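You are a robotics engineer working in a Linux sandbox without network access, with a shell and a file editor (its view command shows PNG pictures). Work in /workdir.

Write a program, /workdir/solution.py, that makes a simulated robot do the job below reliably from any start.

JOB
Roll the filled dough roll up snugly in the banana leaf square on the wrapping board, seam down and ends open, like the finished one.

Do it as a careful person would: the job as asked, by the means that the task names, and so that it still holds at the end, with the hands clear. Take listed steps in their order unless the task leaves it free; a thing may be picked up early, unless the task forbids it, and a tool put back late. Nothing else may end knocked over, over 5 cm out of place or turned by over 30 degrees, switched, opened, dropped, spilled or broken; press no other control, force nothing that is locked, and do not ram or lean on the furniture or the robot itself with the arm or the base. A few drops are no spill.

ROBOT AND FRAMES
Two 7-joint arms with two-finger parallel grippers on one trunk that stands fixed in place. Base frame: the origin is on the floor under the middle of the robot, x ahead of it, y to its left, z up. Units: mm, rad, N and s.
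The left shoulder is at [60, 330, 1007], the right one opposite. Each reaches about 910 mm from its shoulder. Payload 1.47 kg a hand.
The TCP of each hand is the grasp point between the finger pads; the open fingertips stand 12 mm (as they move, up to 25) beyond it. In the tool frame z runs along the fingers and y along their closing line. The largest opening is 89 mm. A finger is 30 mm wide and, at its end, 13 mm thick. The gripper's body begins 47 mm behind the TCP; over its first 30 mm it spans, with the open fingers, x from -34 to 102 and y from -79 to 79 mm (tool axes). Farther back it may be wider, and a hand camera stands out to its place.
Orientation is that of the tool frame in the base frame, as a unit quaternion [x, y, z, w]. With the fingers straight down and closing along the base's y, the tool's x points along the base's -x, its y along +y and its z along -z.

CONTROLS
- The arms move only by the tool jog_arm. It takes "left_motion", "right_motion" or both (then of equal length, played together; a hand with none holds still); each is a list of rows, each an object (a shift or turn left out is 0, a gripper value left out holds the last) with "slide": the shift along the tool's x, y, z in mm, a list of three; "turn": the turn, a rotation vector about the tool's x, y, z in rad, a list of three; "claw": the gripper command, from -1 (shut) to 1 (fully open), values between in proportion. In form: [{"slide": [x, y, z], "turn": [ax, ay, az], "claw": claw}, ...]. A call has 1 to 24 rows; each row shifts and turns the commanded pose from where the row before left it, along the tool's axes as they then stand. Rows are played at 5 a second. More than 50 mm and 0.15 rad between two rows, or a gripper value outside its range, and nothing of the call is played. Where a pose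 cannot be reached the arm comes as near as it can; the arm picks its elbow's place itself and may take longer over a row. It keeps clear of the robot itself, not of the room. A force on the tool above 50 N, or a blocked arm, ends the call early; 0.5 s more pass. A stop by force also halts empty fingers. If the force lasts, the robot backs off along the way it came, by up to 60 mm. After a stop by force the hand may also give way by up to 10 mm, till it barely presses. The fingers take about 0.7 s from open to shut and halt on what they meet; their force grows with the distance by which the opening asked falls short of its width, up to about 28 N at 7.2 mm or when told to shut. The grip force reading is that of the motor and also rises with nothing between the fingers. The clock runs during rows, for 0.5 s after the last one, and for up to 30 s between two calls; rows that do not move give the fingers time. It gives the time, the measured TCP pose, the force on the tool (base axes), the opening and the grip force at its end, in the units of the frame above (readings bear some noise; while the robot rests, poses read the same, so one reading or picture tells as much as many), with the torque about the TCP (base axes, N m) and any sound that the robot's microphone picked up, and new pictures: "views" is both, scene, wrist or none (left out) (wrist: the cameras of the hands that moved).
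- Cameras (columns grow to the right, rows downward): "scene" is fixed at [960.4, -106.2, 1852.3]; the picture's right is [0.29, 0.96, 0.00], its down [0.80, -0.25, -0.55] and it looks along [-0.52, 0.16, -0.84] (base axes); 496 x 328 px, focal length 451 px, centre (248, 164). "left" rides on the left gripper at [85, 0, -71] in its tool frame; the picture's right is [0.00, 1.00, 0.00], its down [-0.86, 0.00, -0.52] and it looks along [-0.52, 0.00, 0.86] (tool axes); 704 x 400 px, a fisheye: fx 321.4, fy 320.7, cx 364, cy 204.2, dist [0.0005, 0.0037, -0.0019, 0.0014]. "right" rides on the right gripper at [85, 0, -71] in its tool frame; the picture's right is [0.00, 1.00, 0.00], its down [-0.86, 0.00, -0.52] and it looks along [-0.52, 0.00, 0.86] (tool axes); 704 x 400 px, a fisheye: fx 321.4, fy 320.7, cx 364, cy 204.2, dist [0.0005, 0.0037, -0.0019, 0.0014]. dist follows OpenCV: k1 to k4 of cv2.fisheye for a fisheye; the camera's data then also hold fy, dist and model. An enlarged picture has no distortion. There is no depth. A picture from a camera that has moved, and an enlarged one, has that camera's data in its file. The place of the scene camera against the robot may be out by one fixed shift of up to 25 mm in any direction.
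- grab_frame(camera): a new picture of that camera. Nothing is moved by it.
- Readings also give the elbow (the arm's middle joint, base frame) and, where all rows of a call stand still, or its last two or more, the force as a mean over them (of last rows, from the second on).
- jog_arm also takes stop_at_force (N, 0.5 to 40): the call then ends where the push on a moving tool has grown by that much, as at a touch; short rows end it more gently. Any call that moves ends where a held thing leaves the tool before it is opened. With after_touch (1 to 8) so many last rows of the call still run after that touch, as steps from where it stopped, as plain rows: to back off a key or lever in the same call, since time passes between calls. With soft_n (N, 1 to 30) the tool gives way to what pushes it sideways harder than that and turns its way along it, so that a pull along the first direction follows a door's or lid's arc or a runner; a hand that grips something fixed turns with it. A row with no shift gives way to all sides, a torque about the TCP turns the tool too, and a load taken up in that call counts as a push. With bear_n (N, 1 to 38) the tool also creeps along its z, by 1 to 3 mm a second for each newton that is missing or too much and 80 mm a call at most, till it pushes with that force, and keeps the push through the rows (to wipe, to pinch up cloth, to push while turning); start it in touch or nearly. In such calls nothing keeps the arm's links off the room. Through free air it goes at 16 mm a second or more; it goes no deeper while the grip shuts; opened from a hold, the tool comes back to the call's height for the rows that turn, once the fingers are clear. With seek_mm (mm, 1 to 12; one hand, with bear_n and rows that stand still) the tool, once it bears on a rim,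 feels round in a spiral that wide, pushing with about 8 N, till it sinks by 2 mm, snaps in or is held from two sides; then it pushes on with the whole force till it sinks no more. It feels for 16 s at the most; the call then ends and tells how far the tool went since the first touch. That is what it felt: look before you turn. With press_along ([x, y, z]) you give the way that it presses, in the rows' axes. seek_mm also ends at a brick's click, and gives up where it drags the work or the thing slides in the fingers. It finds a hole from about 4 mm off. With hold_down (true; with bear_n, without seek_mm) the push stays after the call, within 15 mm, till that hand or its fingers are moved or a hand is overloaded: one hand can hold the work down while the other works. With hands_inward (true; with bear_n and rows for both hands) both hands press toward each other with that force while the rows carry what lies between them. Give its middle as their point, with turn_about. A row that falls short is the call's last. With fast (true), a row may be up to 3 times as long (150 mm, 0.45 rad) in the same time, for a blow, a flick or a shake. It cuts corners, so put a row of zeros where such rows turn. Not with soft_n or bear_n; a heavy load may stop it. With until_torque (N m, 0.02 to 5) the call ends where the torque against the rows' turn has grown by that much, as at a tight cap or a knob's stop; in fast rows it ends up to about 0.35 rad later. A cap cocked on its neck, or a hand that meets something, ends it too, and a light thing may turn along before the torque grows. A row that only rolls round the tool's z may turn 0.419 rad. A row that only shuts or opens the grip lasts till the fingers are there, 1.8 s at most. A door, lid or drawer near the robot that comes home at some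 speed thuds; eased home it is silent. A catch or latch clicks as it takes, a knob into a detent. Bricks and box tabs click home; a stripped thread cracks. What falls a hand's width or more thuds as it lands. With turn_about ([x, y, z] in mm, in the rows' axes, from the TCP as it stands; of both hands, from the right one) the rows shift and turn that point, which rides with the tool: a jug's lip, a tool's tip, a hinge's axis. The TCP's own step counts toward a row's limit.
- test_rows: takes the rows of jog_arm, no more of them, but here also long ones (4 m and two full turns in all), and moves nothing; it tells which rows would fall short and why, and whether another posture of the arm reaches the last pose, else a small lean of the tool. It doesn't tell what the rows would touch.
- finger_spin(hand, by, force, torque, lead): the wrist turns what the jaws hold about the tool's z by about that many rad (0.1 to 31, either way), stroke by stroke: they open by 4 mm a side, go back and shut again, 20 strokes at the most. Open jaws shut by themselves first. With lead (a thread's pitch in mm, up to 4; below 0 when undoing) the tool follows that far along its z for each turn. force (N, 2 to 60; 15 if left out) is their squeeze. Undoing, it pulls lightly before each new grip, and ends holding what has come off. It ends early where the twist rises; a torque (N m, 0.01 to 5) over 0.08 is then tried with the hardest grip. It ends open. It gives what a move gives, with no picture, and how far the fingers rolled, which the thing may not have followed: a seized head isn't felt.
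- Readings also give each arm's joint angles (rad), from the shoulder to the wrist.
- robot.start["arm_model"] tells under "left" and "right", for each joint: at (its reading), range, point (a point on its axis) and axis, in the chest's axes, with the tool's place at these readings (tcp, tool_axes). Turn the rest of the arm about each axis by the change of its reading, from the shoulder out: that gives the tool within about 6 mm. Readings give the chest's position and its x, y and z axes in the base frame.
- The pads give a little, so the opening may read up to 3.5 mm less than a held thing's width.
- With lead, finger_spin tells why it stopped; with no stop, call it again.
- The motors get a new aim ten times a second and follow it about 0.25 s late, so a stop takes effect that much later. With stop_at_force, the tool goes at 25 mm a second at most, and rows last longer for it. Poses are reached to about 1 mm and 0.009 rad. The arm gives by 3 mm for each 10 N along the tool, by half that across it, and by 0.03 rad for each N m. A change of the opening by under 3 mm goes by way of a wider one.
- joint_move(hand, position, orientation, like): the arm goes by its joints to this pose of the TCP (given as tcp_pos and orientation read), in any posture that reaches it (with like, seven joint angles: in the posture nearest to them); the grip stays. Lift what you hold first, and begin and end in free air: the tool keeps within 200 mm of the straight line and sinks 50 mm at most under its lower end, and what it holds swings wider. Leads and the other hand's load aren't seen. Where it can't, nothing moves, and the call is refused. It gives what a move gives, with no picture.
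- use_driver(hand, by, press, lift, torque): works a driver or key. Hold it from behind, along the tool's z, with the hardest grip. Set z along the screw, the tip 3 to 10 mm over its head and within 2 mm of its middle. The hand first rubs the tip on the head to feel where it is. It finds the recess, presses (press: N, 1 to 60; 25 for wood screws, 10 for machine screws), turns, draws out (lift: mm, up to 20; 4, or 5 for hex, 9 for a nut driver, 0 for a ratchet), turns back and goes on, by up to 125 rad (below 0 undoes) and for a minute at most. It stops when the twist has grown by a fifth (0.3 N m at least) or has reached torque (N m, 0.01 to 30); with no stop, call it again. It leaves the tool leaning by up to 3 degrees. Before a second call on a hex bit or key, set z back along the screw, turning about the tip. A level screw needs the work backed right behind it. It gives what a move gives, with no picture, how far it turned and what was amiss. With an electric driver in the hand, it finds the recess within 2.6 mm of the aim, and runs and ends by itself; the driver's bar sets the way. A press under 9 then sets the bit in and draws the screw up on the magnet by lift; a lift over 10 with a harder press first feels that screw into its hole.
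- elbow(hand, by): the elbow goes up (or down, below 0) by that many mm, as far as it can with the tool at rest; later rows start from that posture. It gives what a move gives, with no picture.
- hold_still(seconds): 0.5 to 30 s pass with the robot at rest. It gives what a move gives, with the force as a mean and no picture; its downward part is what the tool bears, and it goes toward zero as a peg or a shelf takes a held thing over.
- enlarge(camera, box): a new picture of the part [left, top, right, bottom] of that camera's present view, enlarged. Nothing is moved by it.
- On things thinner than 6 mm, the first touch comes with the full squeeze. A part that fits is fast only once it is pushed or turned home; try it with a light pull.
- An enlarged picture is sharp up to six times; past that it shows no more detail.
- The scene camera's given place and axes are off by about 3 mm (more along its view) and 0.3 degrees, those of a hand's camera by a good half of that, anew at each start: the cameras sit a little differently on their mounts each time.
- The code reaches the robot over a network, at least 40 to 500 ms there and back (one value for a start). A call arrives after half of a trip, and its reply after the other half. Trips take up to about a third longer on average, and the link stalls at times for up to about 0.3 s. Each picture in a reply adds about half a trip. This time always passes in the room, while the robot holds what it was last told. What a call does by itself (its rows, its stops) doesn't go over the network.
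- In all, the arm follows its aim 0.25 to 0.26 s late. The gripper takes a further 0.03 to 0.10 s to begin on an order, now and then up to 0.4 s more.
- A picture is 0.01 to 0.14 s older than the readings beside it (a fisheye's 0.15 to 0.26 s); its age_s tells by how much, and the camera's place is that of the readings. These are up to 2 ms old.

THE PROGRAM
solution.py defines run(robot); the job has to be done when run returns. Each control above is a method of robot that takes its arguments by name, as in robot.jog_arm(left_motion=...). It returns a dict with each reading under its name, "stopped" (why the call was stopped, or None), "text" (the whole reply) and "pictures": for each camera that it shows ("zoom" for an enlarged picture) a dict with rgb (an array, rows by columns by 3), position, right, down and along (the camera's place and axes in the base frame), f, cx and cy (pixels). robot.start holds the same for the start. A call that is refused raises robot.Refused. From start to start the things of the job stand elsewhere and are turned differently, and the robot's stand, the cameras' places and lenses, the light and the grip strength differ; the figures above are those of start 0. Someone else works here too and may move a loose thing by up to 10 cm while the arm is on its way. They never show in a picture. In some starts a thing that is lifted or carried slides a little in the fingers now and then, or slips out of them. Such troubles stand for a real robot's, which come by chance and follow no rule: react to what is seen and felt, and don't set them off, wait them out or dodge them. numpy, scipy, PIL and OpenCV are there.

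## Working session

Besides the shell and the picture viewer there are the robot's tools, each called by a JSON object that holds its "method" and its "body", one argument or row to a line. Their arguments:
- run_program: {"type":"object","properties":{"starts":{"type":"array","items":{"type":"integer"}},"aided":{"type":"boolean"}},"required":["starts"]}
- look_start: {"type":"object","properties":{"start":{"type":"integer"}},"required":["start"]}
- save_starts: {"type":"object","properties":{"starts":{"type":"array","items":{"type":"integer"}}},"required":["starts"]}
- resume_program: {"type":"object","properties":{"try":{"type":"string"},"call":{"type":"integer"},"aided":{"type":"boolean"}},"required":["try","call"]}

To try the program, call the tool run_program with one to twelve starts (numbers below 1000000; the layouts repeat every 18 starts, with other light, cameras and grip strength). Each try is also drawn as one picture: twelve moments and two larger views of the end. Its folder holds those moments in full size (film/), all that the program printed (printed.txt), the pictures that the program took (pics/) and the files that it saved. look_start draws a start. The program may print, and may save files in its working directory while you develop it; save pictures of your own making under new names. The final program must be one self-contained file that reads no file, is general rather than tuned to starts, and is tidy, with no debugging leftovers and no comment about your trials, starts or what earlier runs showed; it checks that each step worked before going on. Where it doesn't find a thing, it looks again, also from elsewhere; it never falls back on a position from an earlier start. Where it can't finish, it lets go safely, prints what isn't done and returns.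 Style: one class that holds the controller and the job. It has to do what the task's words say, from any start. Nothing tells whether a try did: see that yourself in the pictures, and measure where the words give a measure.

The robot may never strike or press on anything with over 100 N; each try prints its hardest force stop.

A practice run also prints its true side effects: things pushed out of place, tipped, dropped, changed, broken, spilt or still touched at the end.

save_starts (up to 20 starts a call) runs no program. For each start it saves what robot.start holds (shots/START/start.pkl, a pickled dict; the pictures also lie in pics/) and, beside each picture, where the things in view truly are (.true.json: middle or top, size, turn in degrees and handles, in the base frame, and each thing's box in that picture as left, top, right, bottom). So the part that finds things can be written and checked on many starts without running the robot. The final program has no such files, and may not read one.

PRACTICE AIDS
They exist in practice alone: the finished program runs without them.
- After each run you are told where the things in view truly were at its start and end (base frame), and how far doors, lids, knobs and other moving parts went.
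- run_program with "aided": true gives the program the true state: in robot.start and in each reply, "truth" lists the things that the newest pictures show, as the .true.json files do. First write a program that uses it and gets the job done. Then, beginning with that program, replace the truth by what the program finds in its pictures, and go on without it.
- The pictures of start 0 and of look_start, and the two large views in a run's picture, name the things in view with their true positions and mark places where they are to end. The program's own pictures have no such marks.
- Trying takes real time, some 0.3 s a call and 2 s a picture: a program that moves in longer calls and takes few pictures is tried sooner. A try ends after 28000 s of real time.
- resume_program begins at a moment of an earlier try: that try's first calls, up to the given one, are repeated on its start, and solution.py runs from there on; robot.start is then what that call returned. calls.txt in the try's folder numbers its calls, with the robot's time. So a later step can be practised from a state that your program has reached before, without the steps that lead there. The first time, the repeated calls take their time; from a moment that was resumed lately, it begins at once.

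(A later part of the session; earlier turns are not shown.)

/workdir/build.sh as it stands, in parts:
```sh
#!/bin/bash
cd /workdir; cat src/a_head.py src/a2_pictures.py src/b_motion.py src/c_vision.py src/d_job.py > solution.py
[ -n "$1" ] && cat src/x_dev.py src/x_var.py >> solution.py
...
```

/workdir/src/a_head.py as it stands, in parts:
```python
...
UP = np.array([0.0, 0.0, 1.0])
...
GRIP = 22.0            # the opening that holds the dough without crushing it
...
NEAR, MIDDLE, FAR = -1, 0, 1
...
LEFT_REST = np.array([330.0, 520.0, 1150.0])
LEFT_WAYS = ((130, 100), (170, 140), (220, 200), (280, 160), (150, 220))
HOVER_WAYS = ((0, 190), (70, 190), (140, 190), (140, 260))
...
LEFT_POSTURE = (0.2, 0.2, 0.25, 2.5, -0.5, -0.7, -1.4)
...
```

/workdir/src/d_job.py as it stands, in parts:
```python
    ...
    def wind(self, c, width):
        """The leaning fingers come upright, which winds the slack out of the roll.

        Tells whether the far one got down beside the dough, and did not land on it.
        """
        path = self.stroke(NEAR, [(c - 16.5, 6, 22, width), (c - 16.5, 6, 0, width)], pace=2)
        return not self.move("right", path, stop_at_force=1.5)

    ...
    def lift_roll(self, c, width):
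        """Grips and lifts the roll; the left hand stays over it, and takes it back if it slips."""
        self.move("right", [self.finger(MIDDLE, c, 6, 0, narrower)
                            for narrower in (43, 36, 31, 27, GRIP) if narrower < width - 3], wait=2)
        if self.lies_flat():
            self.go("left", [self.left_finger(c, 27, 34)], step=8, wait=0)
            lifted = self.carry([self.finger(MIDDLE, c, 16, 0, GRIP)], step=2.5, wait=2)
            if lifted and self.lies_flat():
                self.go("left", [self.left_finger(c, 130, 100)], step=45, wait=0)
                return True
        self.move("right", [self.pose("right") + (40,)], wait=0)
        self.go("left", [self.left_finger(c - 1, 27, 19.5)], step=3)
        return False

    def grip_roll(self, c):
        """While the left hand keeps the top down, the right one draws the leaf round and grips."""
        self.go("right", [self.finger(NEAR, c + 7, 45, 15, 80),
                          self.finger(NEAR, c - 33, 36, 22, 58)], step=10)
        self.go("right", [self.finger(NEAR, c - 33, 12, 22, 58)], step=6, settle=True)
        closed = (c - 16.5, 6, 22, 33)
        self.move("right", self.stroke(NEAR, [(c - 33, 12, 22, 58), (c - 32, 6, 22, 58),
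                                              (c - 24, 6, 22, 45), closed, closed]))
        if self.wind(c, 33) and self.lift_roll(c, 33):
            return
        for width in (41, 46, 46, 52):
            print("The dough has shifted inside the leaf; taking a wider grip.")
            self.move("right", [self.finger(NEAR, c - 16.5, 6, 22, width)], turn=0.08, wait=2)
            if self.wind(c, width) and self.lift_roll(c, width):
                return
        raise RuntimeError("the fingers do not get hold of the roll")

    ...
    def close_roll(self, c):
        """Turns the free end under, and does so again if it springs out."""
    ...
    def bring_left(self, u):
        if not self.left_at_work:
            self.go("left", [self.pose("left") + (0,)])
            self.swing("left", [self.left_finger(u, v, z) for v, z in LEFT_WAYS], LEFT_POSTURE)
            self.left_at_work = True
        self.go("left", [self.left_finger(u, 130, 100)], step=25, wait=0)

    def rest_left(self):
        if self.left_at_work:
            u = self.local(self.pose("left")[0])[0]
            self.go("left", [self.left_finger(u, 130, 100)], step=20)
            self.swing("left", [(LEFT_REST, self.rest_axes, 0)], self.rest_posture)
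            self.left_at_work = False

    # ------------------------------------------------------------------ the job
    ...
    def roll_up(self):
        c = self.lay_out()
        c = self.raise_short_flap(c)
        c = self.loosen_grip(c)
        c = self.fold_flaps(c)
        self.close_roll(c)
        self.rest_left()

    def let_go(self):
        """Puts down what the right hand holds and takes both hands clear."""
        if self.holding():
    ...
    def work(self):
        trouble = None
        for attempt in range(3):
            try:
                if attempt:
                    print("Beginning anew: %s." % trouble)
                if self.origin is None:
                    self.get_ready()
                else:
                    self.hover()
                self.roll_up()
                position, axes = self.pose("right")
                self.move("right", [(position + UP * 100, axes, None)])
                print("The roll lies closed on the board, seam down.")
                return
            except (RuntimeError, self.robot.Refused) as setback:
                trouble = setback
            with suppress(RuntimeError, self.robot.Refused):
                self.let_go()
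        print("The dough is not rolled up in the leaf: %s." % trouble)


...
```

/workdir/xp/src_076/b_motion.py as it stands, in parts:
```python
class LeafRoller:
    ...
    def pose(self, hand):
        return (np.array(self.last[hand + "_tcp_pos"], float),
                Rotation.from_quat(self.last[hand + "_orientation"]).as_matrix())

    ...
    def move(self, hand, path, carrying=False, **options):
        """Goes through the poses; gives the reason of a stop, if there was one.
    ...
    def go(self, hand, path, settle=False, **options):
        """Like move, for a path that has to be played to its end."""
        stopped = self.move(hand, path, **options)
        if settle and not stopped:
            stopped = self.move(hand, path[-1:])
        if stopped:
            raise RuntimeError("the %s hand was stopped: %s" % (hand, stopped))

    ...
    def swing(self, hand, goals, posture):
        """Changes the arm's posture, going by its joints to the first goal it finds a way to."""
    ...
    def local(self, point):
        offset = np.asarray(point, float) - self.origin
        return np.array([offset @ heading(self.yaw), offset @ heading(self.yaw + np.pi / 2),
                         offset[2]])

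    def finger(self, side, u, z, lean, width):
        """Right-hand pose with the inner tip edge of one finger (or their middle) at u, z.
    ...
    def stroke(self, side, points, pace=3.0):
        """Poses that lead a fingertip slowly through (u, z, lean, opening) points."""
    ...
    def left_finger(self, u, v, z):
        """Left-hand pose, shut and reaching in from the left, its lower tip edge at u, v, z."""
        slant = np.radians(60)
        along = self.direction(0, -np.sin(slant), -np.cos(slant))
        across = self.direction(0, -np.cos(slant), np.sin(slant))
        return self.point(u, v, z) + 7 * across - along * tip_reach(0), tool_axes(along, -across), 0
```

```bash
cd /workdir && cat src/c_vision.py; cat src/x_swing.py; grep -n "def recentre" -A45 runs/075_start7/solution.py; grep -n "def wind" -B2 -A14 runs/075_start7/solution.py;  grep -n "def lift_roll" -B2 -A20 runs/075_start7/solution.py
```

```text
    # ------------------------------------------------------------------ looking

    def picture(self):
        picture = self.robot.grab_frame(camera="right")["pictures"]["right"]
        return dict(picture, rgb=(picture["rgb"] * self.gains).astype("f4"),
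                    position=picture["position"] + self.pose("right")[1] @ self.camera_error)

    def look_from(self, tips, spin, width=89):
        """A picture from that place, or from as near to it as the arm gets."""
        stopped = self.move("right", self.upright(np.array(tips, float), spin, width), wait=2)
        if stopped not in (None, OUT_OF_REACH):
            raise RuntimeError("the right hand was stopped: %s" % stopped)
        return self.picture()

    def wide_views(self):
        """Pictures of the whole counter: from where the hand is, then from other places."""
        here = self.pose("right")[0]
        yield self.look_from(at_height(here, max(here[2], 1050)), self.spin)
        for place in LOOKOUTS:
            yield self.look_from(place, self.spin)

    def find_leaf(self):
        """Finds the leaf roughly, and the dough too if the same picture shows it."""
        for picture in self.wide_views():
            score, centre, angle = search(picture, leaf_score, AHEAD, 450, 4)
            if score > 0.45:
                away = centre - RIGHT_SHOULDER
                if self.yaw is None:
                    self.yaw = nearest(angle, np.arctan2(away[1], away[0]))
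                angle = nearest(angle, self.yaw)
                self.leaf = (centre - LEAF_SIZE[0] / 2 * heading(angle), angle)
                self.see_dough(picture, AHEAD, 520)
                return
        raise RuntimeError("the leaf is not to be seen")

    def leaf_middle(self):
        edge, angle = self.leaf
        return edge + LEAF_SIZE[0] / 2 * heading(angle)

    def see_leaf(self, picture):
        """Measures the leaf near its last place; tells whether it is there."""
        score, centre, angle = search(picture, leaf_score, self.leaf_middle(), 150, 3)
        if score < 0.4:
            return False
        centre, angle, size = fit_edges(picture, greenness, centre, nearest(angle, self.yaw),
                                        LEAF_SIZE, 10)
        self.leaf = (centre - (size[0] / 2 + LEAF_RIM) * heading(angle), angle)
        return True

    def see_board(self, picture):
        score, centre, angle = search(picture, board_score, self.leaf_middle(), 150, 4)
        if score < 0.2:
            return False
        centre, self.yaw, _ = fit_edges(picture, warmth, centre, nearest(angle, self.yaw),
                                        BOARD_SIZE, 10)
        self.origin = centre - BOARD_SIZE[0] / 2 * heading(self.yaw)
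        return True

    def level_under(self, picture, centre, angle):
        """The height of what the dough lies on: the board, the saucer or the counter."""
        if self.origin is not None:
            u, v, _ = self.local(centre)
            if 0 < u < BOARD_SIZE[0] and abs(v) < BOARD_SIZE[1] / 2:
                return BOARD_Z
        beside = grid(centre, angle, [-19, 19], np.arange(-15, 16))
        return SAUCER_Z if is_blue(colours_at(picture, beside)).mean() > 0.55 else COUNTER_Z

    def see_dough(self, picture, around, reach):
        """The dough's middle and the heading across it, or None if it isn't within reach."""
        score, centre, angle = search(picture, dough_score, at_height(around, BOARD_Z), reach,
                                      2 if reach < 200 else 3)
        if score < 0.6:
            return None
        ray = centre - picture["position"]
        height = self.level_under(picture, centre, angle) + DOUGH_MIDDLE
        centre = centre + ray * (height - centre[2]) / ray[2]
        self.dough, angle, _ = fit_edges(picture, whiteness, centre, angle, DOUGH_SIZE, 6)
        return self.dough, angle

    def survey(self):
        """Measures board and leaf from above; gives the dough's pose if it lies near them."""
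        self.turned, self.aside = False, 0.0
        for _ in range(5):
            above = self.leaf_middle() - 15 * heading(self.yaw) + UP * 100
            picture = self.look_from(above, self.yaw)
            before = self.leaf_middle()
            if not (self.see_leaf(picture) and self.see_board(picture)):
                self.find_leaf()
            elif np.linalg.norm(self.leaf_middle() - before) < 25:
                return self.see_dough(picture, self.leaf_middle(), 130)
        raise RuntimeError("the leaf and the board are not to be seen")

    def calibrate(self):
        """Sees the leaf from two opposite sides; the camera is off by half the difference."""
        for _ in range(3):
            above = self.leaf_middle() + UP * 100
            sightings = [self.leaf_middle() for spin in (self.yaw - np.pi, self.yaw)
                         if self.see_leaf(self.look_from(above, spin))]
            if len(sightings) == 2 and np.linalg.norm(sightings[0] - sightings[1]) < 10:
                self.camera_error = self.pose("right")[1].T @ (sightings[0] - sightings[1]) / 2
                return

    def locate_dough(self):
        """Two close looks that agree give the dough's middle, a spin for it and a picture."""
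        views = self.wide_views()
        while True:
            if self.dough is not None:
                above = at_height(self.dough, BOARD_Z + 70)
                seen = self.see_dough(self.look_from(above, self.spin, 70), above, 130)
                if seen:
                    above = at_height(self.dough, BOARD_Z + 70)
                    picture = self.look_from(above, self.easy_spin(seen[1]), 70)
                    seen = self.see_dough(picture, above, 20)
                if seen:
                    return seen[0], nearest(seen[1], self.spin), picture
            self.dough = None
            picture = next(views, None)
            if picture is None:
                raise RuntimeError("the dough is not to be seen")
            self.see_dough(picture, AHEAD, 520)

    def dough_on_leaf(self, u):
        """The u of the dough, which lies open near the given u, the long flap overhanging."""
        picture = self.picture()
        centre, angle, size = fit_edges(picture, greenness, self.point(30 - OVERHANG, 0, 0),
                                        self.yaw, (60, LEAF_SIZE[1]), 10)
        edge_u = self.local(centre)[0] - size[0] / 2 - LEAF_RIM
        if (not self.long_flap_open(picture) or abs(angle - self.yaw) > np.radians(8)
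                or abs(edge_u + OVERHANG) > 10):
            raise RuntimeError("the long flap does not overhang the board's edge")
        centre, _, size = fit_edges(picture, bareness, self.point(u, 0, DOUGH_MIDDLE), self.yaw,
                                    DOUGH_SIZE, 9)
        if not 20 < size[0] < 32:
            raise RuntimeError("the dough does not lie where it was put down")
        self.short_flap = edge_u + LEAF_SIZE[0] - self.local(centre)[0]
        return self.local(centre)[0]

    def leaf_share(self, picture, us, vs, z):
        """How much of a level patch of the board's frame shows leaf."""
        colours = colours_at(picture, grid(self.point(0, 0, z), self.yaw, np.arange(*us),
                                           np.arange(*vs)))
        green = is_green(colours)
        return green.sum() / max((green | is_shown(colours)).sum(), 1)

    def long_flap_open(self, picture):
        return self.leaf_share(picture, (0, 35), (-55, -20), 0) > 0.2

    def see_roll(self):
        """The u of the near and of the far side of the rolled leaf, where it is widest."""
        us = np.arange(-40.0, BOARD_SIZE[0])
        points = grid(self.point(0, 0, 12), self.yaw, us, np.arange(-40.0, 41.0))
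        green = ndimage.binary_opening(is_green(colours_at(self.picture(), points)),
                                       np.ones((3, 3)))
        if not green.any(0).all():
            raise RuntimeError("the roll does not lie where it was put down")
        return us[green.any(1)][[0, -1]]

import pickle
class T(LeafRoller):
    def tub(self):
        r=self.robot.grab_frame(camera='scene'); t={t['name']:t for t in r['truth']}.get('starch tub lid')
        return t and np.round(t['centre'][:2])
    def q(self): return np.round(self.last['left_joint angles'],2).tolist()
    def work(self):
        self.go("left", [(LEFT_REST, self.rest_axes, 0)]); self.rest_posture=self.last['left_joint angles']
        self.find_leaf(); self.hover(); self.survey(); log=dict(origin=self.origin,yaw=self.yaw,start={k:v for k,v in self.robot.start.items() if k!='pictures'},q=[self.q()])
        self.go('right',self.upright(self.point(72,0,60),self.yaw-np.pi,70)); self.turned=True; self.aside=ASIDE
        self.go('right',[self.finger(FAR,67,30,0,70)]); print('rest',self.q(),self.tub())
        for w in ((250,130,240),(200,130,200),(300,130,260),(220,190,220),(82,200,280)):
            try: self.swing('left',[self.left_finger(*w)],LEFT_POSTURE)
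            except RuntimeError as e: print('  no',w,e); continue
            log['q'].append(self.q()); print('in',w,self.q()); break
        self.go('left',[self.left_finger(82,130,100)],step=25,wait=0); log['q'].append(self.q())
        self.go('left',[self.left_finger(82,19,45)],step=15); print('work',self.q(),np.round(self.last['left_elbow']),self.tub())
        self.go('left',[self.left_finger(84,64,30),self.left_finger(97,95,50),self.left_finger(72,80,60),self.left_finger(72,27,30),self.left_finger(72,130,100),self.left_finger(51,27,45),self.left_finger(51,27,30)],step=15); print('work',self.q(),np.round(self.last['left_elbow']))
        self.go('left',[self.left_finger(72,130,100),self.left_finger(*w)],step=30); log['q'].append(self.q())
        try: self.swing("left", [(LEFT_REST, self.rest_axes, 0)], self.rest_posture)
        except RuntimeError as e: print('  no way back')
        pickle.dump(log,open('log.pkl','wb'))
def run(robot): T(robot).work()
841:    def recentre(self, c):
842-        """The far finger goes down wide of the dough and pushes it back; the hand leans again."""
843-        for wide in (42, 50):
844-            self.move("right", [self.finger(NEAR, c - 16.5, 6, 22, wide)], turn=0.08, wait=2)
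845-            if self.wind(c, wide):
846-                break
847-        self.move("right", [self.finger(MIDDLE, c, 6, 0, width) for width in (36, 31, 27)], wait=2)
848-        self.move("right", self.stroke(NEAR, [(c - 16.5, 6, 0, 33), (c - 16.5, 6, 22, 33)]))
849-
850-    def grip_roll(self, c):
851-        """While the left hand keeps the top down, the right one draws the leaf round and grips.
852-
853-        The fingers close leaning and then come upright, which winds the slack out of the roll.
854-        """
855-        self.go("right", [self.finger(NEAR, c + 7, 45, 15, 80),
856-                          self.finger(NEAR, c - 33, 36, 22, 58)], step=10)
857-        self.go("right", [self.finger(NEAR, c - 33, 12, 22, 58)], step=6, settle=True)
858-        closed = (c - 16.5, 6, 22, 36 if TWICE else 33)
859-        self.move("right", self.stroke(NEAR, [(c - 33, 12, 22, 58), (c - 32, 6, 22, 58),
860-                                              (c - 24, 6, 22, 45), closed, closed]))
861-        if TWICE:
862-            self.wind(c, 37)
863-            self.move("right", [self.finger(MIDDLE, c, 6, 0, width) for width in (31, 27)], wait=2)
864-            self.move("right", self.stroke(NEAR, [(c - 16.5, 6, 0, 33), (c - 16.5, 6, 22, 33)]))
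865-        for width in (33, 33, 36, 42):
866-            if self.wind(c, width):
867-                self.move("right", [self.finger(MIDDLE, c, 6, 0, width) for width in (27, GRIP)],
868-                          wait=2)
869-                if self.lift_roll(c):
870-                    return
871-                position, axes = self.pose("right")
872-                self.move("right", [(position, axes, 40)], wait=0)
873-                self.go("left", [self.left_finger(c - 1, 27, 19.5)], step=3)
874-            print("The dough has shifted inside the leaf; gripping it again.")
875-            self.recentre(c)
876-        raise Setback("the fingers do not get hold of the roll")
877-
878-    def lies_flat(self):
879-        """A narrow grip tells that the dough has tipped inside the leaf, and would slip out."""
880-        return self.holding() and self.last["right_grip_width"] > GRIP + 3
881-
882-    def lift_roll(self, c):
883-        """Lifts the roll off the board; the left hand stays over it till it hangs well."""
884-        if not self.lies_flat():
885-            return False
886-        self.go("left", [self.left_finger(c, 27, 34)], step=8, wait=0)
834-        raise Setback("the flaps do not stay on the dough")
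835-
836:    def wind(self, c, width):
837-        """The leaning fingers come upright; tells whether the far one got down past the dough."""
838-        path = self.stroke(NEAR, [(c - 16.5, 6, 22, width), (c - 16.5, 6, 0, width)], pace=2)
839-        return not self.move("right", path, stop_at_force=GUARD)
840-
841-    def recentre(self, c):
842-        """The far finger goes down wide of the dough and pushes it back; the hand leans again."""
843-        for wide in (42, 50):
844-            self.move("right", [self.finger(NEAR, c - 16.5, 6, 22, wide)], turn=0.08, wait=2)
845-            if self.wind(c, wide):
846-                break
847-        self.move("right", [self.finger(MIDDLE, c, 6, 0, width) for width in (36, 31, 27)], wait=2)
848-        self.move("right", self.stroke(NEAR, [(c - 16.5, 6, 0, 33), (c - 16.5, 6, 22, 33)]))
849-
850-    def grip_roll(self, c):
--
1165-            P=np.array([self.local(c) for c in t['corners']]); P=P[np.lexsort((P[:,0],P[:,1]>0))]
1166-            print('  ',tag,'D %+.1f t%d'%(self.local(d['centre'])[0]-self.c,d['tilt']),(P[:,0]-self.c).round().astype(int),'top %d'%(t['top_z']-818),'F %.1f'%self.last['right_ft_force'][2],'L %.1f'%self.last['left_ft_force'][2])
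1167:    def wind(self,c,w):
1168-        self.short('lean'); r=super().wind(c,w)
1169-        if not r: print('   guard at lean %.0f'%np.degrees(np.arccos(-self.pose('right')[1][2,2])))
1170-        self.short('up%d'%w); return r
1171-    def press_flat(self):
1172-        if not globals().get('FULL'): print('CLOSED'); raise Stop()
1173-        super().press_flat()
1174-    def seam_holds(self):
1175-        r=super().seam_holds()
1176-        if not r and not globals().get('FULL'): print('SPRUNG'); raise Stop()
1177-        return r
1178-class Stop(Exception): pass
1179-_run=run
1180-def run(robot):
1181-    try: _run(robot)
880-        return self.holding() and self.last["right_grip_width"] > GRIP + 3
881-
882:    def lift_roll(self, c):
883-        """Lifts the roll off the board; the left hand stays over it till it hangs well."""
884-        if not self.lies_flat():
885-            return False
886-        self.go("left", [self.left_finger(c, 27, 34)], step=8, wait=0)
887-        if self.carry([self.finger(MIDDLE, c, 16, 0, GRIP)], step=2.5, wait=2) and self.lies_flat():
888-            self.go("left", [self.left_finger(c, 130, 100)], step=45, wait=0)
889-            return True
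890-        return False
891-
892-    def carry_roll(self, places, step):
893-        if not self.carry([self.finger(MIDDLE, u, z, 0, GRIP) for u, z in places], step=step,
894-                          wait=0):
895-            raise Setback("the roll slipped from the fingers")
896-
897-    def sweep(self, places):
898-        """Takes the roll low over the board; where it drags, it goes on a bit higher."""
899-        lift = 0
900-        for u, z in places:
901-            while self.move("right", [self.finger(MIDDLE, u, z + lift, 0, GRIP)], carrying=True,
902-                            step=5, wait=0, stop_at_force=1.5):
--
1075-        if r[2]>30 or np.linalg.norm(r[0]-c)>1: print('hold',(r[0]-c).round(),r[2])
1076-        return r
1077:    def lift_roll(self,c):
1078-        print('   w',self.last['right_grip_width'],self.last['right_gripper_force']); self.note('grip')
1079-        r=super().lift_roll(c); print('   lifted',r,self.last['right_grip_width'],self.last['right_gripper_force']); return r
1080-    def carry(self,path,**k):
1081-        r=super().carry(path,**k)
1082-        if sys._getframe(1).f_code.co_name=='lift_roll' and globals().get('DROP') and not getattr(self,'dr',0):
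1083-            self.dr=1; p,R=self.pose('right'); self.move('right',[(p,R,32)],wait=3); self.move('right',[(p,R,22)],wait=3); self.note('drop'); return False
1084-        return r
1085-    def fold_short_flap(self,c):
1086-        self.c=c; r=super().fold_short_flap(c); print('overh t%d c %.1f'%(self.last['clock'],c),self.state()); return r
1087-    def draw_tight(self,c):
1088-        r=super().draw_tight(c); print('let',self.state()); return r
1089-    def dough_on_leaf(self,c):
1090-        r=super().dough_on_leaf(c)
1091-        if sys._getframe(1).f_code.co_name=='reopen': print('reopen c %.1f'%r,self.state())
1092-        return r
1093-    def swing(self,hand,goals,posture):
1094-        for i,g in enumerate(goals):
1095-            try: return super().swing(hand,[g],posture)
1096-            except Setback as e:
1097-                if hand=='right': print('   refused',i,sys._getframe(1).f_code.co_name,e)
```

```bash
cd /workdir && python3 - <<'E'
import re
def sub(f,a,b):
    s=open(f).read(); assert s.count(a)==1,(f,a,s.count(a)); open(f,'w').write(s.replace(a,b))
sub('src/a_head.py','LEFT_WAYS = ((130, 100), (170, 140), (220, 200), (280, 160), (150, 220))',
 'LEFT_WAYS = ((250, 130, 240), (200, 130, 200), (300, 130, 260), (220, 190, 220), (82, 200, 280))')
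sub('src/b_motion.py','        self.left_at_work = False\n','        self.left_entry = None         # where the left hand swung in, while it is at work\n')
sub('src/d_job.py','''        if not self.left_at_work:
            self.go("left", [self.pose("left") + (0,)])
            self.swing("left", [self.left_finger(u, v, z) for v, z in LEFT_WAYS], LEFT_POSTURE)
            self.left_at_work = True
''','''        """The left arm changes its posture high over the counter, and only then comes down."""
        if self.left_entry is None:
            self.go("left", [self.pose("left") + (0,)])
            self.swing("left", [self.left_finger(*way) for way in LEFT_WAYS], LEFT_POSTURE)
            self.left_entry = self.pose("left") + (0,)
''')
sub('src/d_job.py','''        if self.left_at_work:
            u = self.local(self.pose("left")[0])[0]
            self.go("left", [self.left_finger(u, 130, 100)], step=20)
            self.swing("left", [(LEFT_REST, self.rest_axes, 0)], self.rest_posture)
            self.left_at_work = False
''','''        if self.left_entry is not None:
            u = self.local(self.pose("left")[0])[0]
            self.go("left", [self.left_finger(u, 130, 100), self.left_entry], step=20)
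            self.swing("left", [(LEFT_REST, self.rest_axes, 0)], self.rest_posture)
            self.left_entry = None
''')
sub('src/d_job.py','''        self.close_roll(c)
        self.rest_left()
''','''        self.close_roll(c)
        for hand in ("left", "right"):
            position, axes = self.pose(hand)
            self.move(hand, [(position + UP * 100, axes, None)])
''')
sub('src/d_job.py','''                position, axes = self.pose("right")
                self.move("right", [(position + UP * 100, axes, None)])
                print("The roll''','''                print("The roll''')
sub('src/d_job.py','(43, 36, 31, 27, GRIP) if narrower','(36, 31, 27, GRIP) if narrower')
sub('src/d_job.py','''        if self.wind(c, 33) and self.lift_roll(c, 33):
            return
        for width in (41, 46, 46, 52):
            print("The dough has shifted inside the leaf; taking a wider grip.")
            self.move("right", [self.finger(NEAR, c - 16.5, 6, 22, width)], turn=0.08, wait=2)
            if self.wind(c, width) and self.lift_roll(c, width):
                return
''','''        for width in (33, 33, 36, 42):
            if self.wind(c, width) and self.lift_roll(c, width):
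                return
            print("The dough has shifted inside the leaf; gripping it again.")
            self.recentre(c)
''')
sub('src/d_job.py','''    def lies_flat(self):''','''    def recentre(self, c):
        """The far finger goes down wide of the dough and pushes it back; the hand leans again."""
        for width in (42, 50):
            self.move("right", [self.finger(NEAR, c - 16.5, 6, 22, width)], turn=0.08, wait=2)
            if self.wind(c, width):
                break
        self.move("right", [self.finger(MIDDLE, c, 6, 0, width) for width in (36, 31, 27)], wait=2)
        self.move("right", self.stroke(NEAR, [(c - 16.5, 6, 0, 33), (c - 16.5, 6, 22, 33)]))

    def lies_flat(self):''')
E
./build.sh; grep -n left_at_work solution.py; awk 'length>100' solution.py; python3 -m pyflakes solution.py 2>&1 | head; tail -30 solution.py; rm -rf xp/src_079; cp -r src xp/src_079
```

```text
python3.13: No module named pyflakes
                      step=3, stop_at_force=3)
        width = max(self.last["right_grip_width"], 46)
        position, axes = self.pose("right")
        self.move("right", [(position, axes, width)], wait=3)
        self.move("right", [(position + UP * 60, axes, width)], step=8)
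        self.rest_left()
        self.move("right", [(at_height(position, BOARD_Z + 170), axes, width)], step=25)

    def work(self):
        trouble = None
        for attempt in range(3):
            try:
                if attempt:
                    print("Beginning anew: %s." % trouble)
                if self.origin is None:
                    self.get_ready()
                else:
                    self.hover()
                self.roll_up()
                print("The roll lies closed on the board, seam down.")
                return
            except (RuntimeError, self.robot.Refused) as setback:
                trouble = setback
            with suppress(RuntimeError, self.robot.Refused):
                self.let_go()
        print("The dough is not rolled up in the leaf: %s." % trouble)


def run(robot):
    LeafRoller(robot).work()
```

{"method": "run_program", "body": {
  "starts": [66,67,68,69,70,71,80,82,83,73,81,72]
}}

```text
start 66: the program ran to its end; ended at 273 s after 136 calls; force stops 0; side effects: none; picture: runs/079_start66/film.png
truly, at the start (base frame, mm): banana leaf square middle [590.0, -64.0, 818.0]; filled dough roll middle [419.0, 151.0, 813.0], turned -136.0 degrees; blue saucer middle [388.0, 143.0, 808.0], turned 127.0 degrees; starch tub lid middle [658.0, 163.0, 897.0], turned 135.0 degrees; steel mixing bowl middle [580.0, 368.0, 845.0], turned 135.0 degrees; starch tub middle [658.0, 163.0, 850.0], turned 135.0 degrees; bean tub lid middle [753.0, 279.0, 897.0], turned 135.0 degrees; wrapping board middle [592.0, -61.0, 809.0], turned -43.0 degrees; bean tub middle [753.0, 279.0, 850.0], turned 135.0 degrees
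truly, at the end (base frame, mm): banana leaf square middle [559.0, -89.0, 828.0]; filled dough roll middle [559.0, -90.0, 827.0], turned 138.0 degrees; wrapping board middle [592.0, -61.0, 809.0], turned -43.0 degrees; blue saucer middle [388.0, 143.0, 808.0], turned 127.0 degrees; starch tub lid middle [658.0, 163.0, 897.0], turned 135.0 degrees; finished leaf roll middle [746.0, -237.0, 815.0], turned -53.0 degrees; starch tub middle [658.0, 163.0, 850.0], turned 135.0 degrees; white saucer middle [746.0, -237.0, 808.0], turned 135.0 degrees; bean tub lid middle [753.0, 279.0, 897.0], turned 135.0 degrees; steel mixing bowl middle [580.0, 368.0, 845.0], turned 135.0 degrees; bean tub middle [753.0, 279.0, 850.0], turned 135.0 degrees
The dough has shifted inside the leaf; gripping it again.
The roll lies closed on the board, seam down.

start 67: the program ran to its end; ended at 335 s after 161 calls; force stops 0; side effects: none; picture: runs/079_start67/film.png
truly, at the start (base frame, mm): banana leaf square middle [607.0, -158.0, 818.0]; filled dough roll middle [445.0, 24.0, 813.0], turned 174.0 degrees; blue saucer middle [440.0, 69.0, 808.0], turned 112.0 degrees; starch tub lid middle [693.0, 57.0, 897.0], turned 135.0 degrees; steel mixing bowl middle [615.0, 262.0, 845.0], turned 135.0 degrees; starch tub middle [693.0, 57.0, 850.0], turned 135.0 degrees; wrapping board middle [609.0, -156.0, 809.0], turned -51.0 degrees
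truly, at the end (base frame, mm): banana leaf square middle [575.0, -183.0, 829.0]; filled dough roll middle [575.0, -184.0, 827.0], turned 129.0 degrees; wrapping board middle [609.0, -156.0, 809.0], turned -51.0 degrees; starch tub lid middle [693.0, 57.0, 897.0], turned 135.0 degrees; blue saucer middle [440.0, 69.0, 808.0], turned 112.0 degrees; starch tub middle [693.0, 57.0, 850.0], turned 135.0 degrees; finished leaf roll middle [781.0, -343.0, 815.0], turned -53.0 degrees; white saucer middle [781.0, -343.0, 808.0], turned 135.0 degrees; steel mixing bowl middle [615.0, 262.0, 845.0], turned 135.0 degrees; bean tub lid middle [788.0, 173.0, 897.0], turned 135.0 degrees; bean tub middle [788.0, 173.0, 850.0], turned 135.0 degrees
The dough is not in the hand; looking for it again.
The roll lies closed on the board, seam down.

start 68: the program ran to its end; ended at 319 s after 158 calls; force stops 0; side effects: none; picture: runs/079_start68/film.png
truly, at the start (base frame, mm): banana leaf square middle [666.0, -33.0, 818.0]; filled dough roll middle [390.0, 218.0, 808.0], turned -123.0 degrees; blue saucer middle [441.0, 132.0, 808.0], turned 121.0 degrees; steel mixing bowl middle [651.0, 368.0, 845.0], turned 135.0 degrees; starch tub lid middle [728.0, 163.0, 897.0], turned 135.0 degrees; starch tub middle [728.0, 163.0, 850.0], turned 135.0 degrees; wrapping board middle [668.0, -32.0, 809.0], turned -52.0 degrees
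truly, at the end (base frame, mm): banana leaf square middle [639.0, -63.0, 829.0]; filled dough roll middle [636.0, -61.0, 827.0], turned -52.0 degrees; wrapping board middle [668.0, -32.0, 809.0], turned -52.0 degrees; starch tub lid middle [728.0, 163.0, 897.0], turned 135.0 degrees; blue saucer middle [441.0, 132.0, 808.0], turned 121.0 degrees; starch tub middle [728.0, 163.0, 850.0], turned 135.0 degrees; finished leaf roll middle [817.0, -237.0, 815.0], turned -53.0 degrees; white saucer middle [817.0, -237.0, 808.0], turned 135.0 degrees; bean tub lid middle [824.0, 279.0, 897.0], turned 135.0 degrees; steel mixing bowl middle [651.0, 368.0, 845.0], turned 135.0 degrees; bean tub middle [824.0, 279.0, 850.0], turned 135.0 degrees
The dough has shifted inside the leaf; gripping it again.
The roll lies closed on the board, seam down.

start 69: the program ran to its end; ended at 343 s after 187 calls; force stops 0; side effects: none; picture: runs/079_start69/film.png
truly, at the start (base frame, mm): banana leaf square middle [614.0, -174.0, 818.0]; filled dough roll middle [342.0, 28.0, 808.0], turned 63.0 degrees; blue saucer middle [435.0, 4.0, 808.0], turned 135.0 degrees; wrapping board middle [616.0, -172.0, 809.0], turned -42.0 degrees; starch tub lid middle [693.0, 57.0, 897.0], turned 135.0 degrees; starch tub middle [693.0, 57.0, 850.0], turned 135.0 degrees; steel mixing bowl middle [615.0, 262.0, 845.0], turned 135.0 degrees; finished leaf roll middle [781.0, -343.0, 815.0], turned -53.0 degrees; white saucer middle [781.0, -343.0, 808.0], turned 135.0 degrees
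truly, at the end (base frame, mm): banana leaf square middle [585.0, -205.0, 828.0]; filled dough roll middle [586.0, -206.0, 827.0], turned 138.0 degrees; wrapping board middle [616.0, -172.0, 809.0], turned -42.0 degrees; blue saucer middle [435.0, 4.0, 808.0], turned 135.0 degrees; starch tub lid middle [693.0, 57.0, 897.0], turned 135.0 degrees; finished leaf roll middle [781.0, -343.0, 815.0], turned -53.0 degrees; white saucer middle [781.0, -343.0, 808.0], turned 135.0 degrees; starch tub middle [693.0, 57.0, 850.0], turned 135.0 degrees; steel mixing bowl middle [615.0, 262.0, 845.0], turned 135.0 degrees; bean tub lid middle [788.0, 173.0, 897.0], turned 135.0 degrees; bean tub middle [788.0, 173.0, 850.0], turned 135.0 degrees
The roll lies closed on the board, seam down.

start 70: the program ran to its end; ended at 268 s after 133 calls; force stops 0; side effects: none; picture: runs/079_start70/film.png
truly, at the start (base frame, mm): banana leaf square middle [567.0, -65.0, 818.0]; filled dough roll middle [495.0, 193.0, 813.0], turned -121.0 degrees; blue saucer middle [460.0, 205.0, 808.0], turned 133.0 degrees; starch tub lid middle [658.0, 163.0, 897.0], turned 135.0 degrees; wrapping board middle [569.0, -63.0, 809.0], turned -47.0 degrees; steel mixing bowl middle [580.0, 368.0, 845.0], turned 135.0 degrees; starch tub middle [658.0, 163.0, 850.0], turned 135.0 degrees
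truly, at the end (base frame, mm): banana leaf square middle [542.0, -97.0, 827.0]; filled dough roll middle [540.0, -94.0, 828.0], turned 132.0 degrees; wrapping board middle [569.0, -62.0, 809.0], turned -47.0 degrees; starch tub lid middle [658.0, 163.0, 897.0], turned 135.0 degrees; blue saucer middle [460.0, 205.0, 808.0], turned 133.0 degrees; starch tub middle [658.0, 163.0, 850.0], turned 135.0 degrees; finished leaf roll middle [746.0, -237.0, 815.0], turned -53.0 degrees; white saucer middle [746.0, -237.0, 808.0], turned 135.0 degrees; steel mixing bowl middle [580.0, 368.0, 845.0], turned 135.0 degrees; bean tub lid middle [753.0, 279.0, 897.0], turned 135.0 degrees; bean tub middle [753.0, 279.0, 850.0], turned 135.0 degrees
The roll lies closed on the board, seam down.

start 71: the program ran to its end; ended at 306 s after 156 calls; force stops 0; side effects: none; picture: runs/079_start71/film.png
truly, at the start (base frame, mm): banana leaf square middle [532.0, -34.0, 818.0]; filled dough roll middle [369.0, 200.0, 813.0], turned -43.0 degrees; blue saucer middle [369.0, 200.0, 808.0], turned 137.0 degrees; starch tub lid middle [622.0, 198.0, 897.0], turned 135.0 degrees; starch tub middle [622.0, 198.0, 850.0], turned 135.0 degrees; wrapping board middle [534.0, -32.0, 809.0], turned -45.0 degrees; steel mixing bowl middle [544.0, 403.0, 845.0], turned 135.0 degrees; bean tub lid middle [718.0, 315.0, 897.0], turned 135.0 degrees
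truly, at the end (base frame, mm): banana leaf square middle [505.0, -64.0, 829.0]; filled dough roll middle [505.0, -66.0, 827.0], turned 135.0 degrees; wrapping board middle [534.0, -32.0, 809.0], turned -45.0 degrees; blue saucer middle [369.0, 199.0, 808.0], turned 137.0 degrees; starch tub lid middle [622.0, 198.0, 897.0], turned 135.0 degrees; finished leaf roll middle [710.0, -202.0, 815.0], turned -53.0 degrees; starch tub middle [622.0, 198.0, 850.0], turned 135.0 degrees; white saucer middle [711.0, -202.0, 808.0], turned 135.0 degrees; steel mixing bowl middle [544.0, 403.0, 845.0], turned 135.0 degrees; bean tub lid middle [718.0, 315.0, 897.0], turned 135.0 degrees; bean tub middle [718.0, 315.0, 850.0], turned 135.0 degrees
The roll lies closed on the board, seam down.

start 80: the program ran to its end; ended at 354 s after 161 calls; force stops 0; side effects: none; picture: runs/079_start80/film.png
truly, at the start (base frame, mm): banana leaf square middle [445.0, -142.0, 818.0]; filled dough roll middle [481.0, 163.0, 813.0], turned -176.0 degrees; wrapping board middle [448.0, -142.0, 809.0], turned -94.0 degrees; blue saucer middle [494.0, 120.0, 808.0], turned 111.0 degrees; starch tub lid middle [630.0, -50.0, 897.0], turned 90.0 degrees; finished leaf roll middle [410.0, -395.0, 815.0], turned -98.0 degrees; white saucer middle [410.0, -395.0, 808.0], turned 90.0 degrees; starch tub middle [630.0, -50.0, 850.0], turned 90.0 degrees; steel mixing bowl middle [720.0, 150.0, 845.0], turned 90.0 degrees
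truly, at the end (base frame, mm): banana leaf square middle [405.0, -144.0, 830.0]; filled dough roll middle [404.0, -143.0, 827.0], turned 86.0 degrees; wrapping board middle [448.0, -142.0, 809.0], turned -94.0 degrees; starch tub lid middle [630.0, -50.0, 897.0], turned 90.0 degrees; blue saucer middle [494.0, 120.0, 808.0], turned 111.0 degrees; starch tub middle [630.0, -50.0, 850.0], turned 90.0 degrees; finished leaf roll middle [410.0, -395.0, 815.0], turned -98.0 degrees; white saucer middle [410.0, -395.0, 808.0], turned 90.0 degrees; bean tub lid middle [780.0, -35.0, 897.0], turned 90.0 degrees; steel mixing bowl middle [720.0, 150.0, 845.0], turned 90.0 degrees; bean tub middle [780.0, -35.0, 850.0], turned 90.0 degrees
The dough has shifted inside the leaf; gripping it again.
The roll lies closed on the board, seam down.

start 82: the program ran to its end; ended at 314 s after 147 calls; force stops 0; side effects: none; picture: runs/079_start82/film.png
truly, at the start (base frame, mm): banana leaf square middle [435.0, -150.0, 818.0]; filled dough roll middle [384.0, 149.0, 813.0], turned 57.0 degrees; blue saucer middle [406.0, 137.0, 808.0], turned 89.0 degrees; wrapping board middle [438.0, -151.0, 809.0], turned -106.0 degrees; starch tub lid middle [630.0, -50.0, 897.0], turned 90.0 degrees; starch tub middle [630.0, -50.0, 850.0], turned 90.0 degrees; finished leaf roll middle [410.0, -395.0, 815.0], turned -98.0 degrees; white saucer middle [410.0, -395.0, 808.0], turned 90.0 degrees; steel mixing bowl middle [720.0, 150.0, 845.0], turned 90.0 degrees; bean tub lid middle [780.0, -35.0, 897.0], turned 90.0 degrees
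truly, at the end (base frame, mm): banana leaf square middle [396.0, -136.0, 828.0]; filled dough roll middle [395.0, -137.0, 827.0], turned -106.0 degrees; wrapping board middle [438.0, -151.0, 809.0], turned -106.0 degrees; starch tub lid middle [630.0, -50.0, 897.0], turned 90.0 degrees; starch tub middle [630.0, -50.0, 850.0], turned 90.0 degrees; blue saucer middle [406.0, 137.0, 808.0], turned 89.0 degrees; finished leaf roll middle [410.0, -395.0, 815.0], turned -98.0 degrees; white saucer middle [410.0, -395.0, 808.0], turned 90.0 degrees; bean tub lid middle [780.0, -35.0, 897.0], turned 90.0 degrees; steel mixing bowl middle [720.0, 150.0, 845.0], turned 90.0 degrees; bean tub middle [780.0, -35.0, 850.0], turned 90.0 degrees
The roll lies closed on the board, seam down.

start 83: the program ran to its end; ended at 321 s after 134 calls; force stops 0; side effects: none; picture: runs/079_start83/film.png
truly, at the start (base frame, mm): banana leaf square middle [629.0, -87.0, 818.0]; filled dough roll middle [487.0, 124.0, 813.0], turned -126.0 degrees; blue saucer middle [479.0, 155.0, 808.0], turned 153.0 degrees; starch tub lid middle [693.0, 127.0, 897.0], turned 135.0 degrees; steel mixing bowl middle [615.0, 332.0, 845.0], turned 135.0 degrees; starch tub middle [693.0, 127.0, 850.0], turned 135.0 degrees; bean tub lid middle [788.0, 244.0, 897.0], turned 135.0 degrees; wrapping board middle [631.0, -85.0, 809.0], turned -44.0 degrees; bean tub middle [788.0, 244.0, 850.0], turned 135.0 degrees
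truly, at the end (base frame, mm): banana leaf square middle [598.0, -116.0, 830.0]; filled dough roll middle [600.0, -117.0, 827.0], turned 136.0 degrees; wrapping board middle [631.0, -85.0, 809.0], turned -44.0 degrees; starch tub lid middle [693.0, 127.0, 897.0], turned 135.0 degrees; blue saucer middle [479.0, 155.0, 808.0], turned 153.0 degrees; starch tub middle [693.0, 127.0, 850.0], turned 135.0 degrees; finished leaf roll middle [781.0, -272.0, 815.0], turned -53.0 degrees; white saucer middle [781.0, -272.0, 808.0], turned 135.0 degrees; bean tub lid middle [788.0, 244.0, 897.0], turned 135.0 degrees; steel mixing bowl middle [615.0, 332.0, 845.0], turned 135.0 degrees; bean tub middle [788.0, 244.0, 850.0], turned 135.0 degrees
The dough has shifted inside the leaf; gripping it again.
The roll lies closed on the board, seam down.

start 73: the program ran to its end; ended at 306 s after 153 calls; force stops 0; side effects: none; picture: runs/079_start73/film.png
truly, at the start (base frame, mm): banana leaf square middle [646.0, 17.0, 818.0]; filled dough roll middle [462.0, 147.0, 813.0], turned 34.0 degrees; blue saucer middle [463.0, 186.0, 808.0], turned 139.0 degrees; wrapping board middle [648.0, 19.0, 809.0], turned -41.0 degrees; starch tub lid middle [728.0, 233.0, 897.0], turned 135.0 degrees
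truly, at the end (base frame, mm): banana leaf square middle [620.0, -15.0, 829.0]; filled dough roll middle [620.0, -16.0, 827.0], turned -40.0 degrees; wrapping board middle [648.0, 19.0, 809.0], turned -41.0 degrees; blue saucer middle [463.0, 186.0, 808.0], turned 139.0 degrees; starch tub lid middle [728.0, 233.0, 897.0], turned 135.0 degrees; finished leaf roll middle [817.0, -166.0, 815.0], turned -53.0 degrees; white saucer middle [817.0, -166.0, 808.0], turned 135.0 degrees; starch tub middle [728.0, 233.0, 850.0], turned 135.0 degrees; steel mixing bowl middle [651.0, 438.0, 845.0], turned 135.0 degrees; bean tub lid middle [824.0, 350.0, 897.0], turned 135.0 degrees; bean tub middle [824.0, 350.0, 850.0], turned 135.0 degrees
The dough has shifted inside the leaf; gripping it again.
The roll lies closed on the board, seam down.

start 81: the program ran to its end; ended at 294 s after 157 calls; force stops 0; side effects: none; picture: runs/079_start81/film.png
truly, at the start (base frame, mm): banana leaf square middle [615.0, -148.0, 818.0]; filled dough roll middle [461.0, 132.0, 813.0], turned 16.0 degrees; blue saucer middle [468.0, 86.0, 808.0], turned 129.0 degrees; wrapping board middle [617.0, -146.0, 809.0], turned -47.0 degrees; starch tub lid middle [693.0, 57.0, 897.0], turned 135.0 degrees; steel mixing bowl middle [615.0, 262.0, 845.0], turned 135.0 degrees; starch tub middle [693.0, 57.0, 850.0], turned 135.0 degrees
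truly, at the end (base frame, mm): banana leaf square middle [590.0, -175.0, 827.0]; filled dough roll middle [587.0, -178.0, 827.0], turned -46.0 degrees; wrapping board middle [618.0, -146.0, 809.0], turned -47.0 degrees; starch tub lid middle [693.0, 57.0, 897.0], turned 135.0 degrees; blue saucer middle [468.0, 86.0, 808.0], turned 129.0 degrees; starch tub middle [693.0, 57.0, 850.0], turned 135.0 degrees; finished leaf roll middle [781.0, -343.0, 815.0], turned -53.0 degrees; white saucer middle [781.0, -343.0, 808.0], turned 135.0 degrees; steel mixing bowl middle [615.0, 262.0, 845.0], turned 135.0 degrees; bean tub lid middle [788.0, 173.0, 897.0], turned 135.0 degrees; bean tub middle [788.0, 173.0, 850.0], turned 135.0 degrees
The roll lies closed on the board, seam down.

start 72: the program ran to its end; ended at 315 s after 165 calls; force stops 0; side effects: none; picture: runs/079_start72/film.png
truly, at the start (base frame, mm): banana leaf square middle [597.0, 21.0, 818.0]; filled dough roll middle [439.0, 258.0, 813.0], turned -118.0 degrees; blue saucer middle [428.0, 241.0, 808.0], turned 124.0 degrees; starch tub lid middle [658.0, 233.0, 897.0], turned 135.0 degrees; steel mixing bowl middle [580.0, 438.0, 845.0], turned 135.0 degrees; wrapping board middle [599.0, 23.0, 809.0], turned -45.0 degrees; starch tub middle [658.0, 233.0, 850.0], turned 135.0 degrees; bean tub lid middle [753.0, 350.0, 897.0], turned 135.0 degrees
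truly, at the end (base frame, mm): banana leaf square middle [571.0, -8.0, 830.0]; filled dough roll middle [571.0, -9.0, 827.0], turned 134.0 degrees; wrapping board middle [599.0, 23.0, 809.0], turned -45.0 degrees; starch tub lid middle [658.0, 233.0, 897.0], turned 135.0 degrees; blue saucer middle [428.0, 241.0, 808.0], turned 124.0 degrees; starch tub middle [658.0, 233.0, 850.0], turned 135.0 degrees; finished leaf roll middle [746.0, -166.0, 815.0], turned -53.0 degrees; white saucer middle [746.0, -166.0, 808.0], turned 135.0 degrees; bean tub lid middle [753.0, 350.0, 897.0], turned 135.0 degrees; steel mixing bowl middle [580.0, 438.0, 845.0], turned 135.0 degrees; bean tub middle [753.0, 350.0, 850.0], turned 135.0 degrees
The roll lies closed on the board, seam down.
```

```bash
cd /workdir && cat pp.py && python3 pp.py 079_start66:-1 079_start67:-1 079_start68:-1 079_start69:-1 079_start70:-1 079_start71:-1 079_start80:-1 079_start82:-1 079_start83:-1 079_start73:-1 079_start81:-1 079_start72:-1; ls runs/079_start66 runs/079_start66/film
```

```text
import sys,glob
from PIL import Image,ImageDraw
# pp.py run first last : montage of the program's pictures
fs=[]
for a in sys.argv[1:]:
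    r,_,rng=a.partition(':'); g=[f for f in sorted(glob.glob('runs/%s/pics/*.png'%r)) if 'scene' not in f and 'left' not in f]
    if rng: g=eval('g[%s]'%rng.replace('~',':')); g=g if isinstance(g,list) else [g]
    fs+=g
W,H=470,267; per=4; N=Image.new('RGB',(W*per,H*-(-len(fs)//per)))
for i,f in enumerate(fs):
    m=Image.open(f).convert('RGB').resize((W,H)); ImageDraw.Draw(m).text((3,3),f[5:].replace('/pics/',' '),fill=(255,0,255)); N.paste(m,(i%per*W,i//per*H))
N.save('m.png')
runs/079_start66:
calls.txt
film
film.png
pics
printed.txt
solution.py

runs/079_start66/film:
00_0s.png
01_22s.png
02_40s.png
03_51s.png
04_70s.png
05_88s.png
06_107s.png
07_131s.png
08_156s.png
09_175s.png
10_208s.png
11_273s.png
```

View /workdir/m.png

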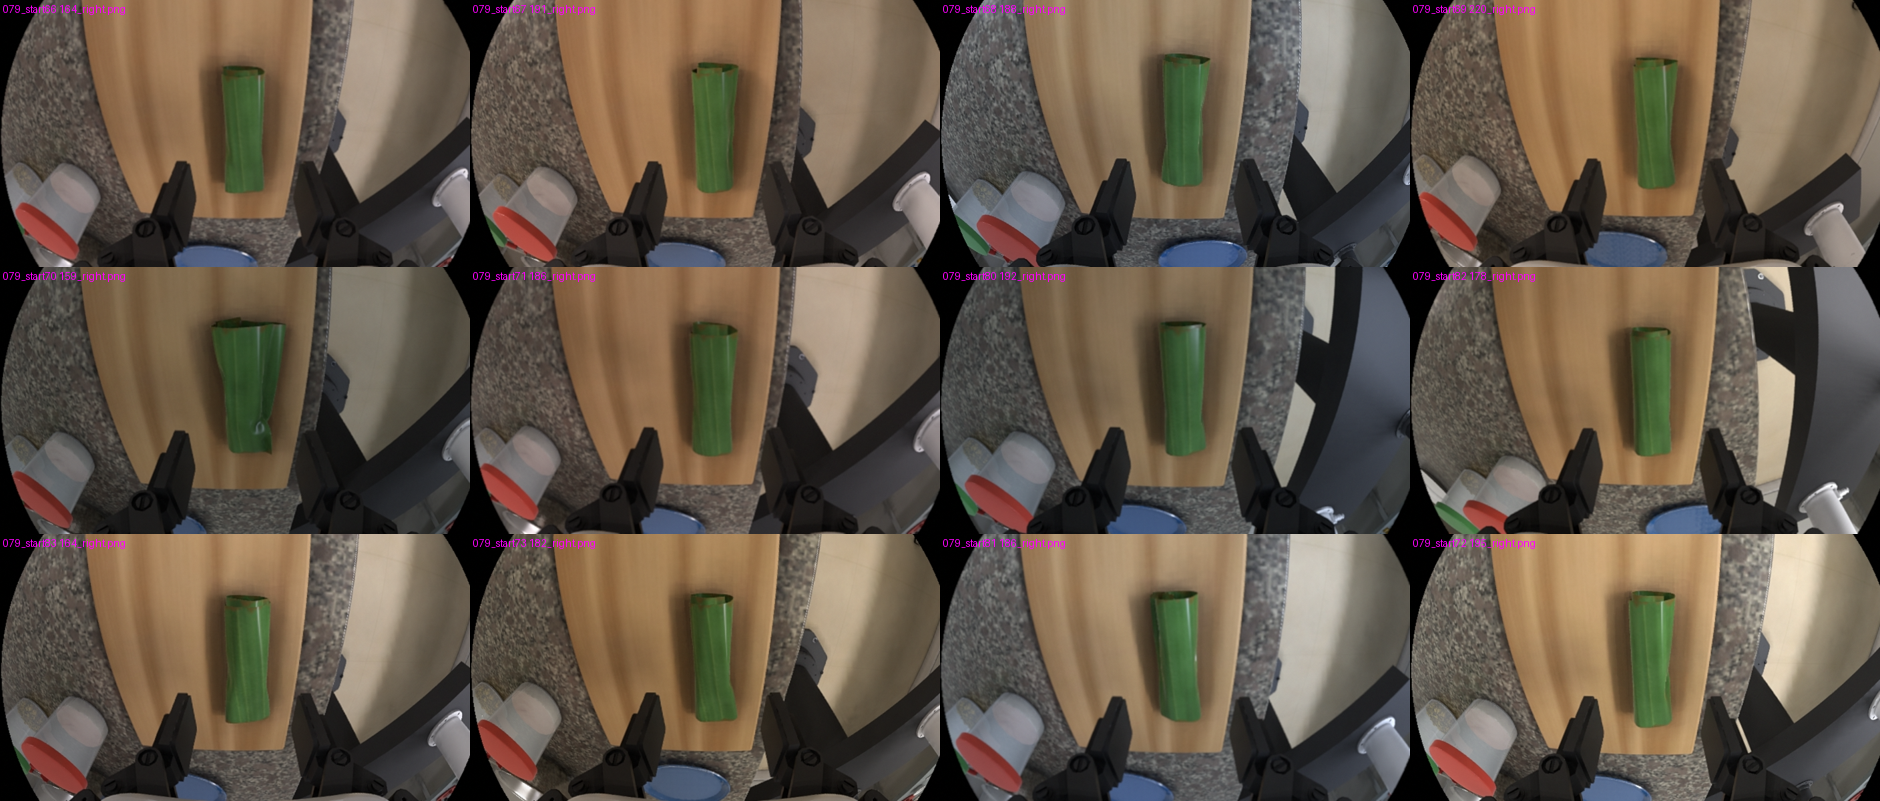

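```bash
cd /workdir && python3 pp.py 079_start70:-8~ 079_start71:-8~; cat runs/079_start70/calls.txt | cut -c1-170 | tail -85
```

```text
49 92.9 s jog_arm
50 93.9 s jog_arm
51 95.3 s jog_arm
52 97.7 s jog_arm
53 100.1 s jog_arm
54 102.6 s jog_arm
55 104.2 s jog_arm
56 105.2 s jog_arm
57 107.6 s jog_arm
58 107.7 s grab_frame
59 109.2 s jog_arm
60 110.5 s jog_arm
61 111.7 s jog_arm
62 113.1 s jog_arm
63 114.3 s jog_arm
64 115.9 s jog_arm
65 120.0 s joint_move
66 122.4 s jog_arm
67 125.0 s jog_arm
68 126.0 s jog_arm
69 127.8 s jog_arm
70 129.2 s jog_arm
71 130.2 s jog_arm
72 132.0 s jog_arm
73 132.1 s grab_frame
74 133.4 s jog_arm
75 133.5 s test_rows
76 135.8 s jog_arm
77 137.2 s jog_arm
78 138.2 s jog_arm
79 140.6 s jog_arm
80 142.4 s jog_arm
81 144.8 s jog_arm
82 146.4 s jog_arm
83 148.1 s jog_arm
84 149.7 s jog_arm
85 151.1 s jog_arm
86 152.5 s jog_arm
87 154.3 s jog_arm
88 155.7 s jog_arm
89 155.8 s grab_frame
90 158.3 s jog_arm
91 158.4 s grab_frame
92 159.5 s jog_arm
93 161.1 s jog_arm
94 162.1 s jog_arm
95 163.9 s jog_arm
96 165.1 s jog_arm
97 166.2 s jog_arm
98 168.8 s jog_arm
99 170.6 s jog_arm
100 171.6 s jog_arm
101 179.7 s jog_arm
102 182.1 s jog_arm
103 183.7 s jog_arm
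104 184.8 s jog_arm
105 186.6 s jog_arm
106 187.8 s jog_arm
107 188.8 s jog_arm
108 190.6 s jog_arm
109 191.6 s jog_arm
110 192.8 s jog_arm
111 194.0 s jog_arm
112 195.0 s jog_arm
113 196.0 s jog_arm
114 197.8 s jog_arm
115 198.6 s jog_arm
116 200.1 s jog_arm
117 200.9 s jog_arm
118 201.7 s jog_arm
119 203.9 s jog_arm
120 205.0 s jog_arm
121 220.6 s hold_still
122 222.0 s jog_arm
123 224.0 s jog_arm
124 224.1 s grab_frame
125 225.6 s jog_arm
126 226.6 s jog_arm
127 230.6 s jog_arm
128 256.2 s hold_still
129 259.1 s jog_arm
130 264.7 s hold_still
131 264.8 s grab_frame
132 266.3 s jog_arm
133 267.7 s jog_arm
```

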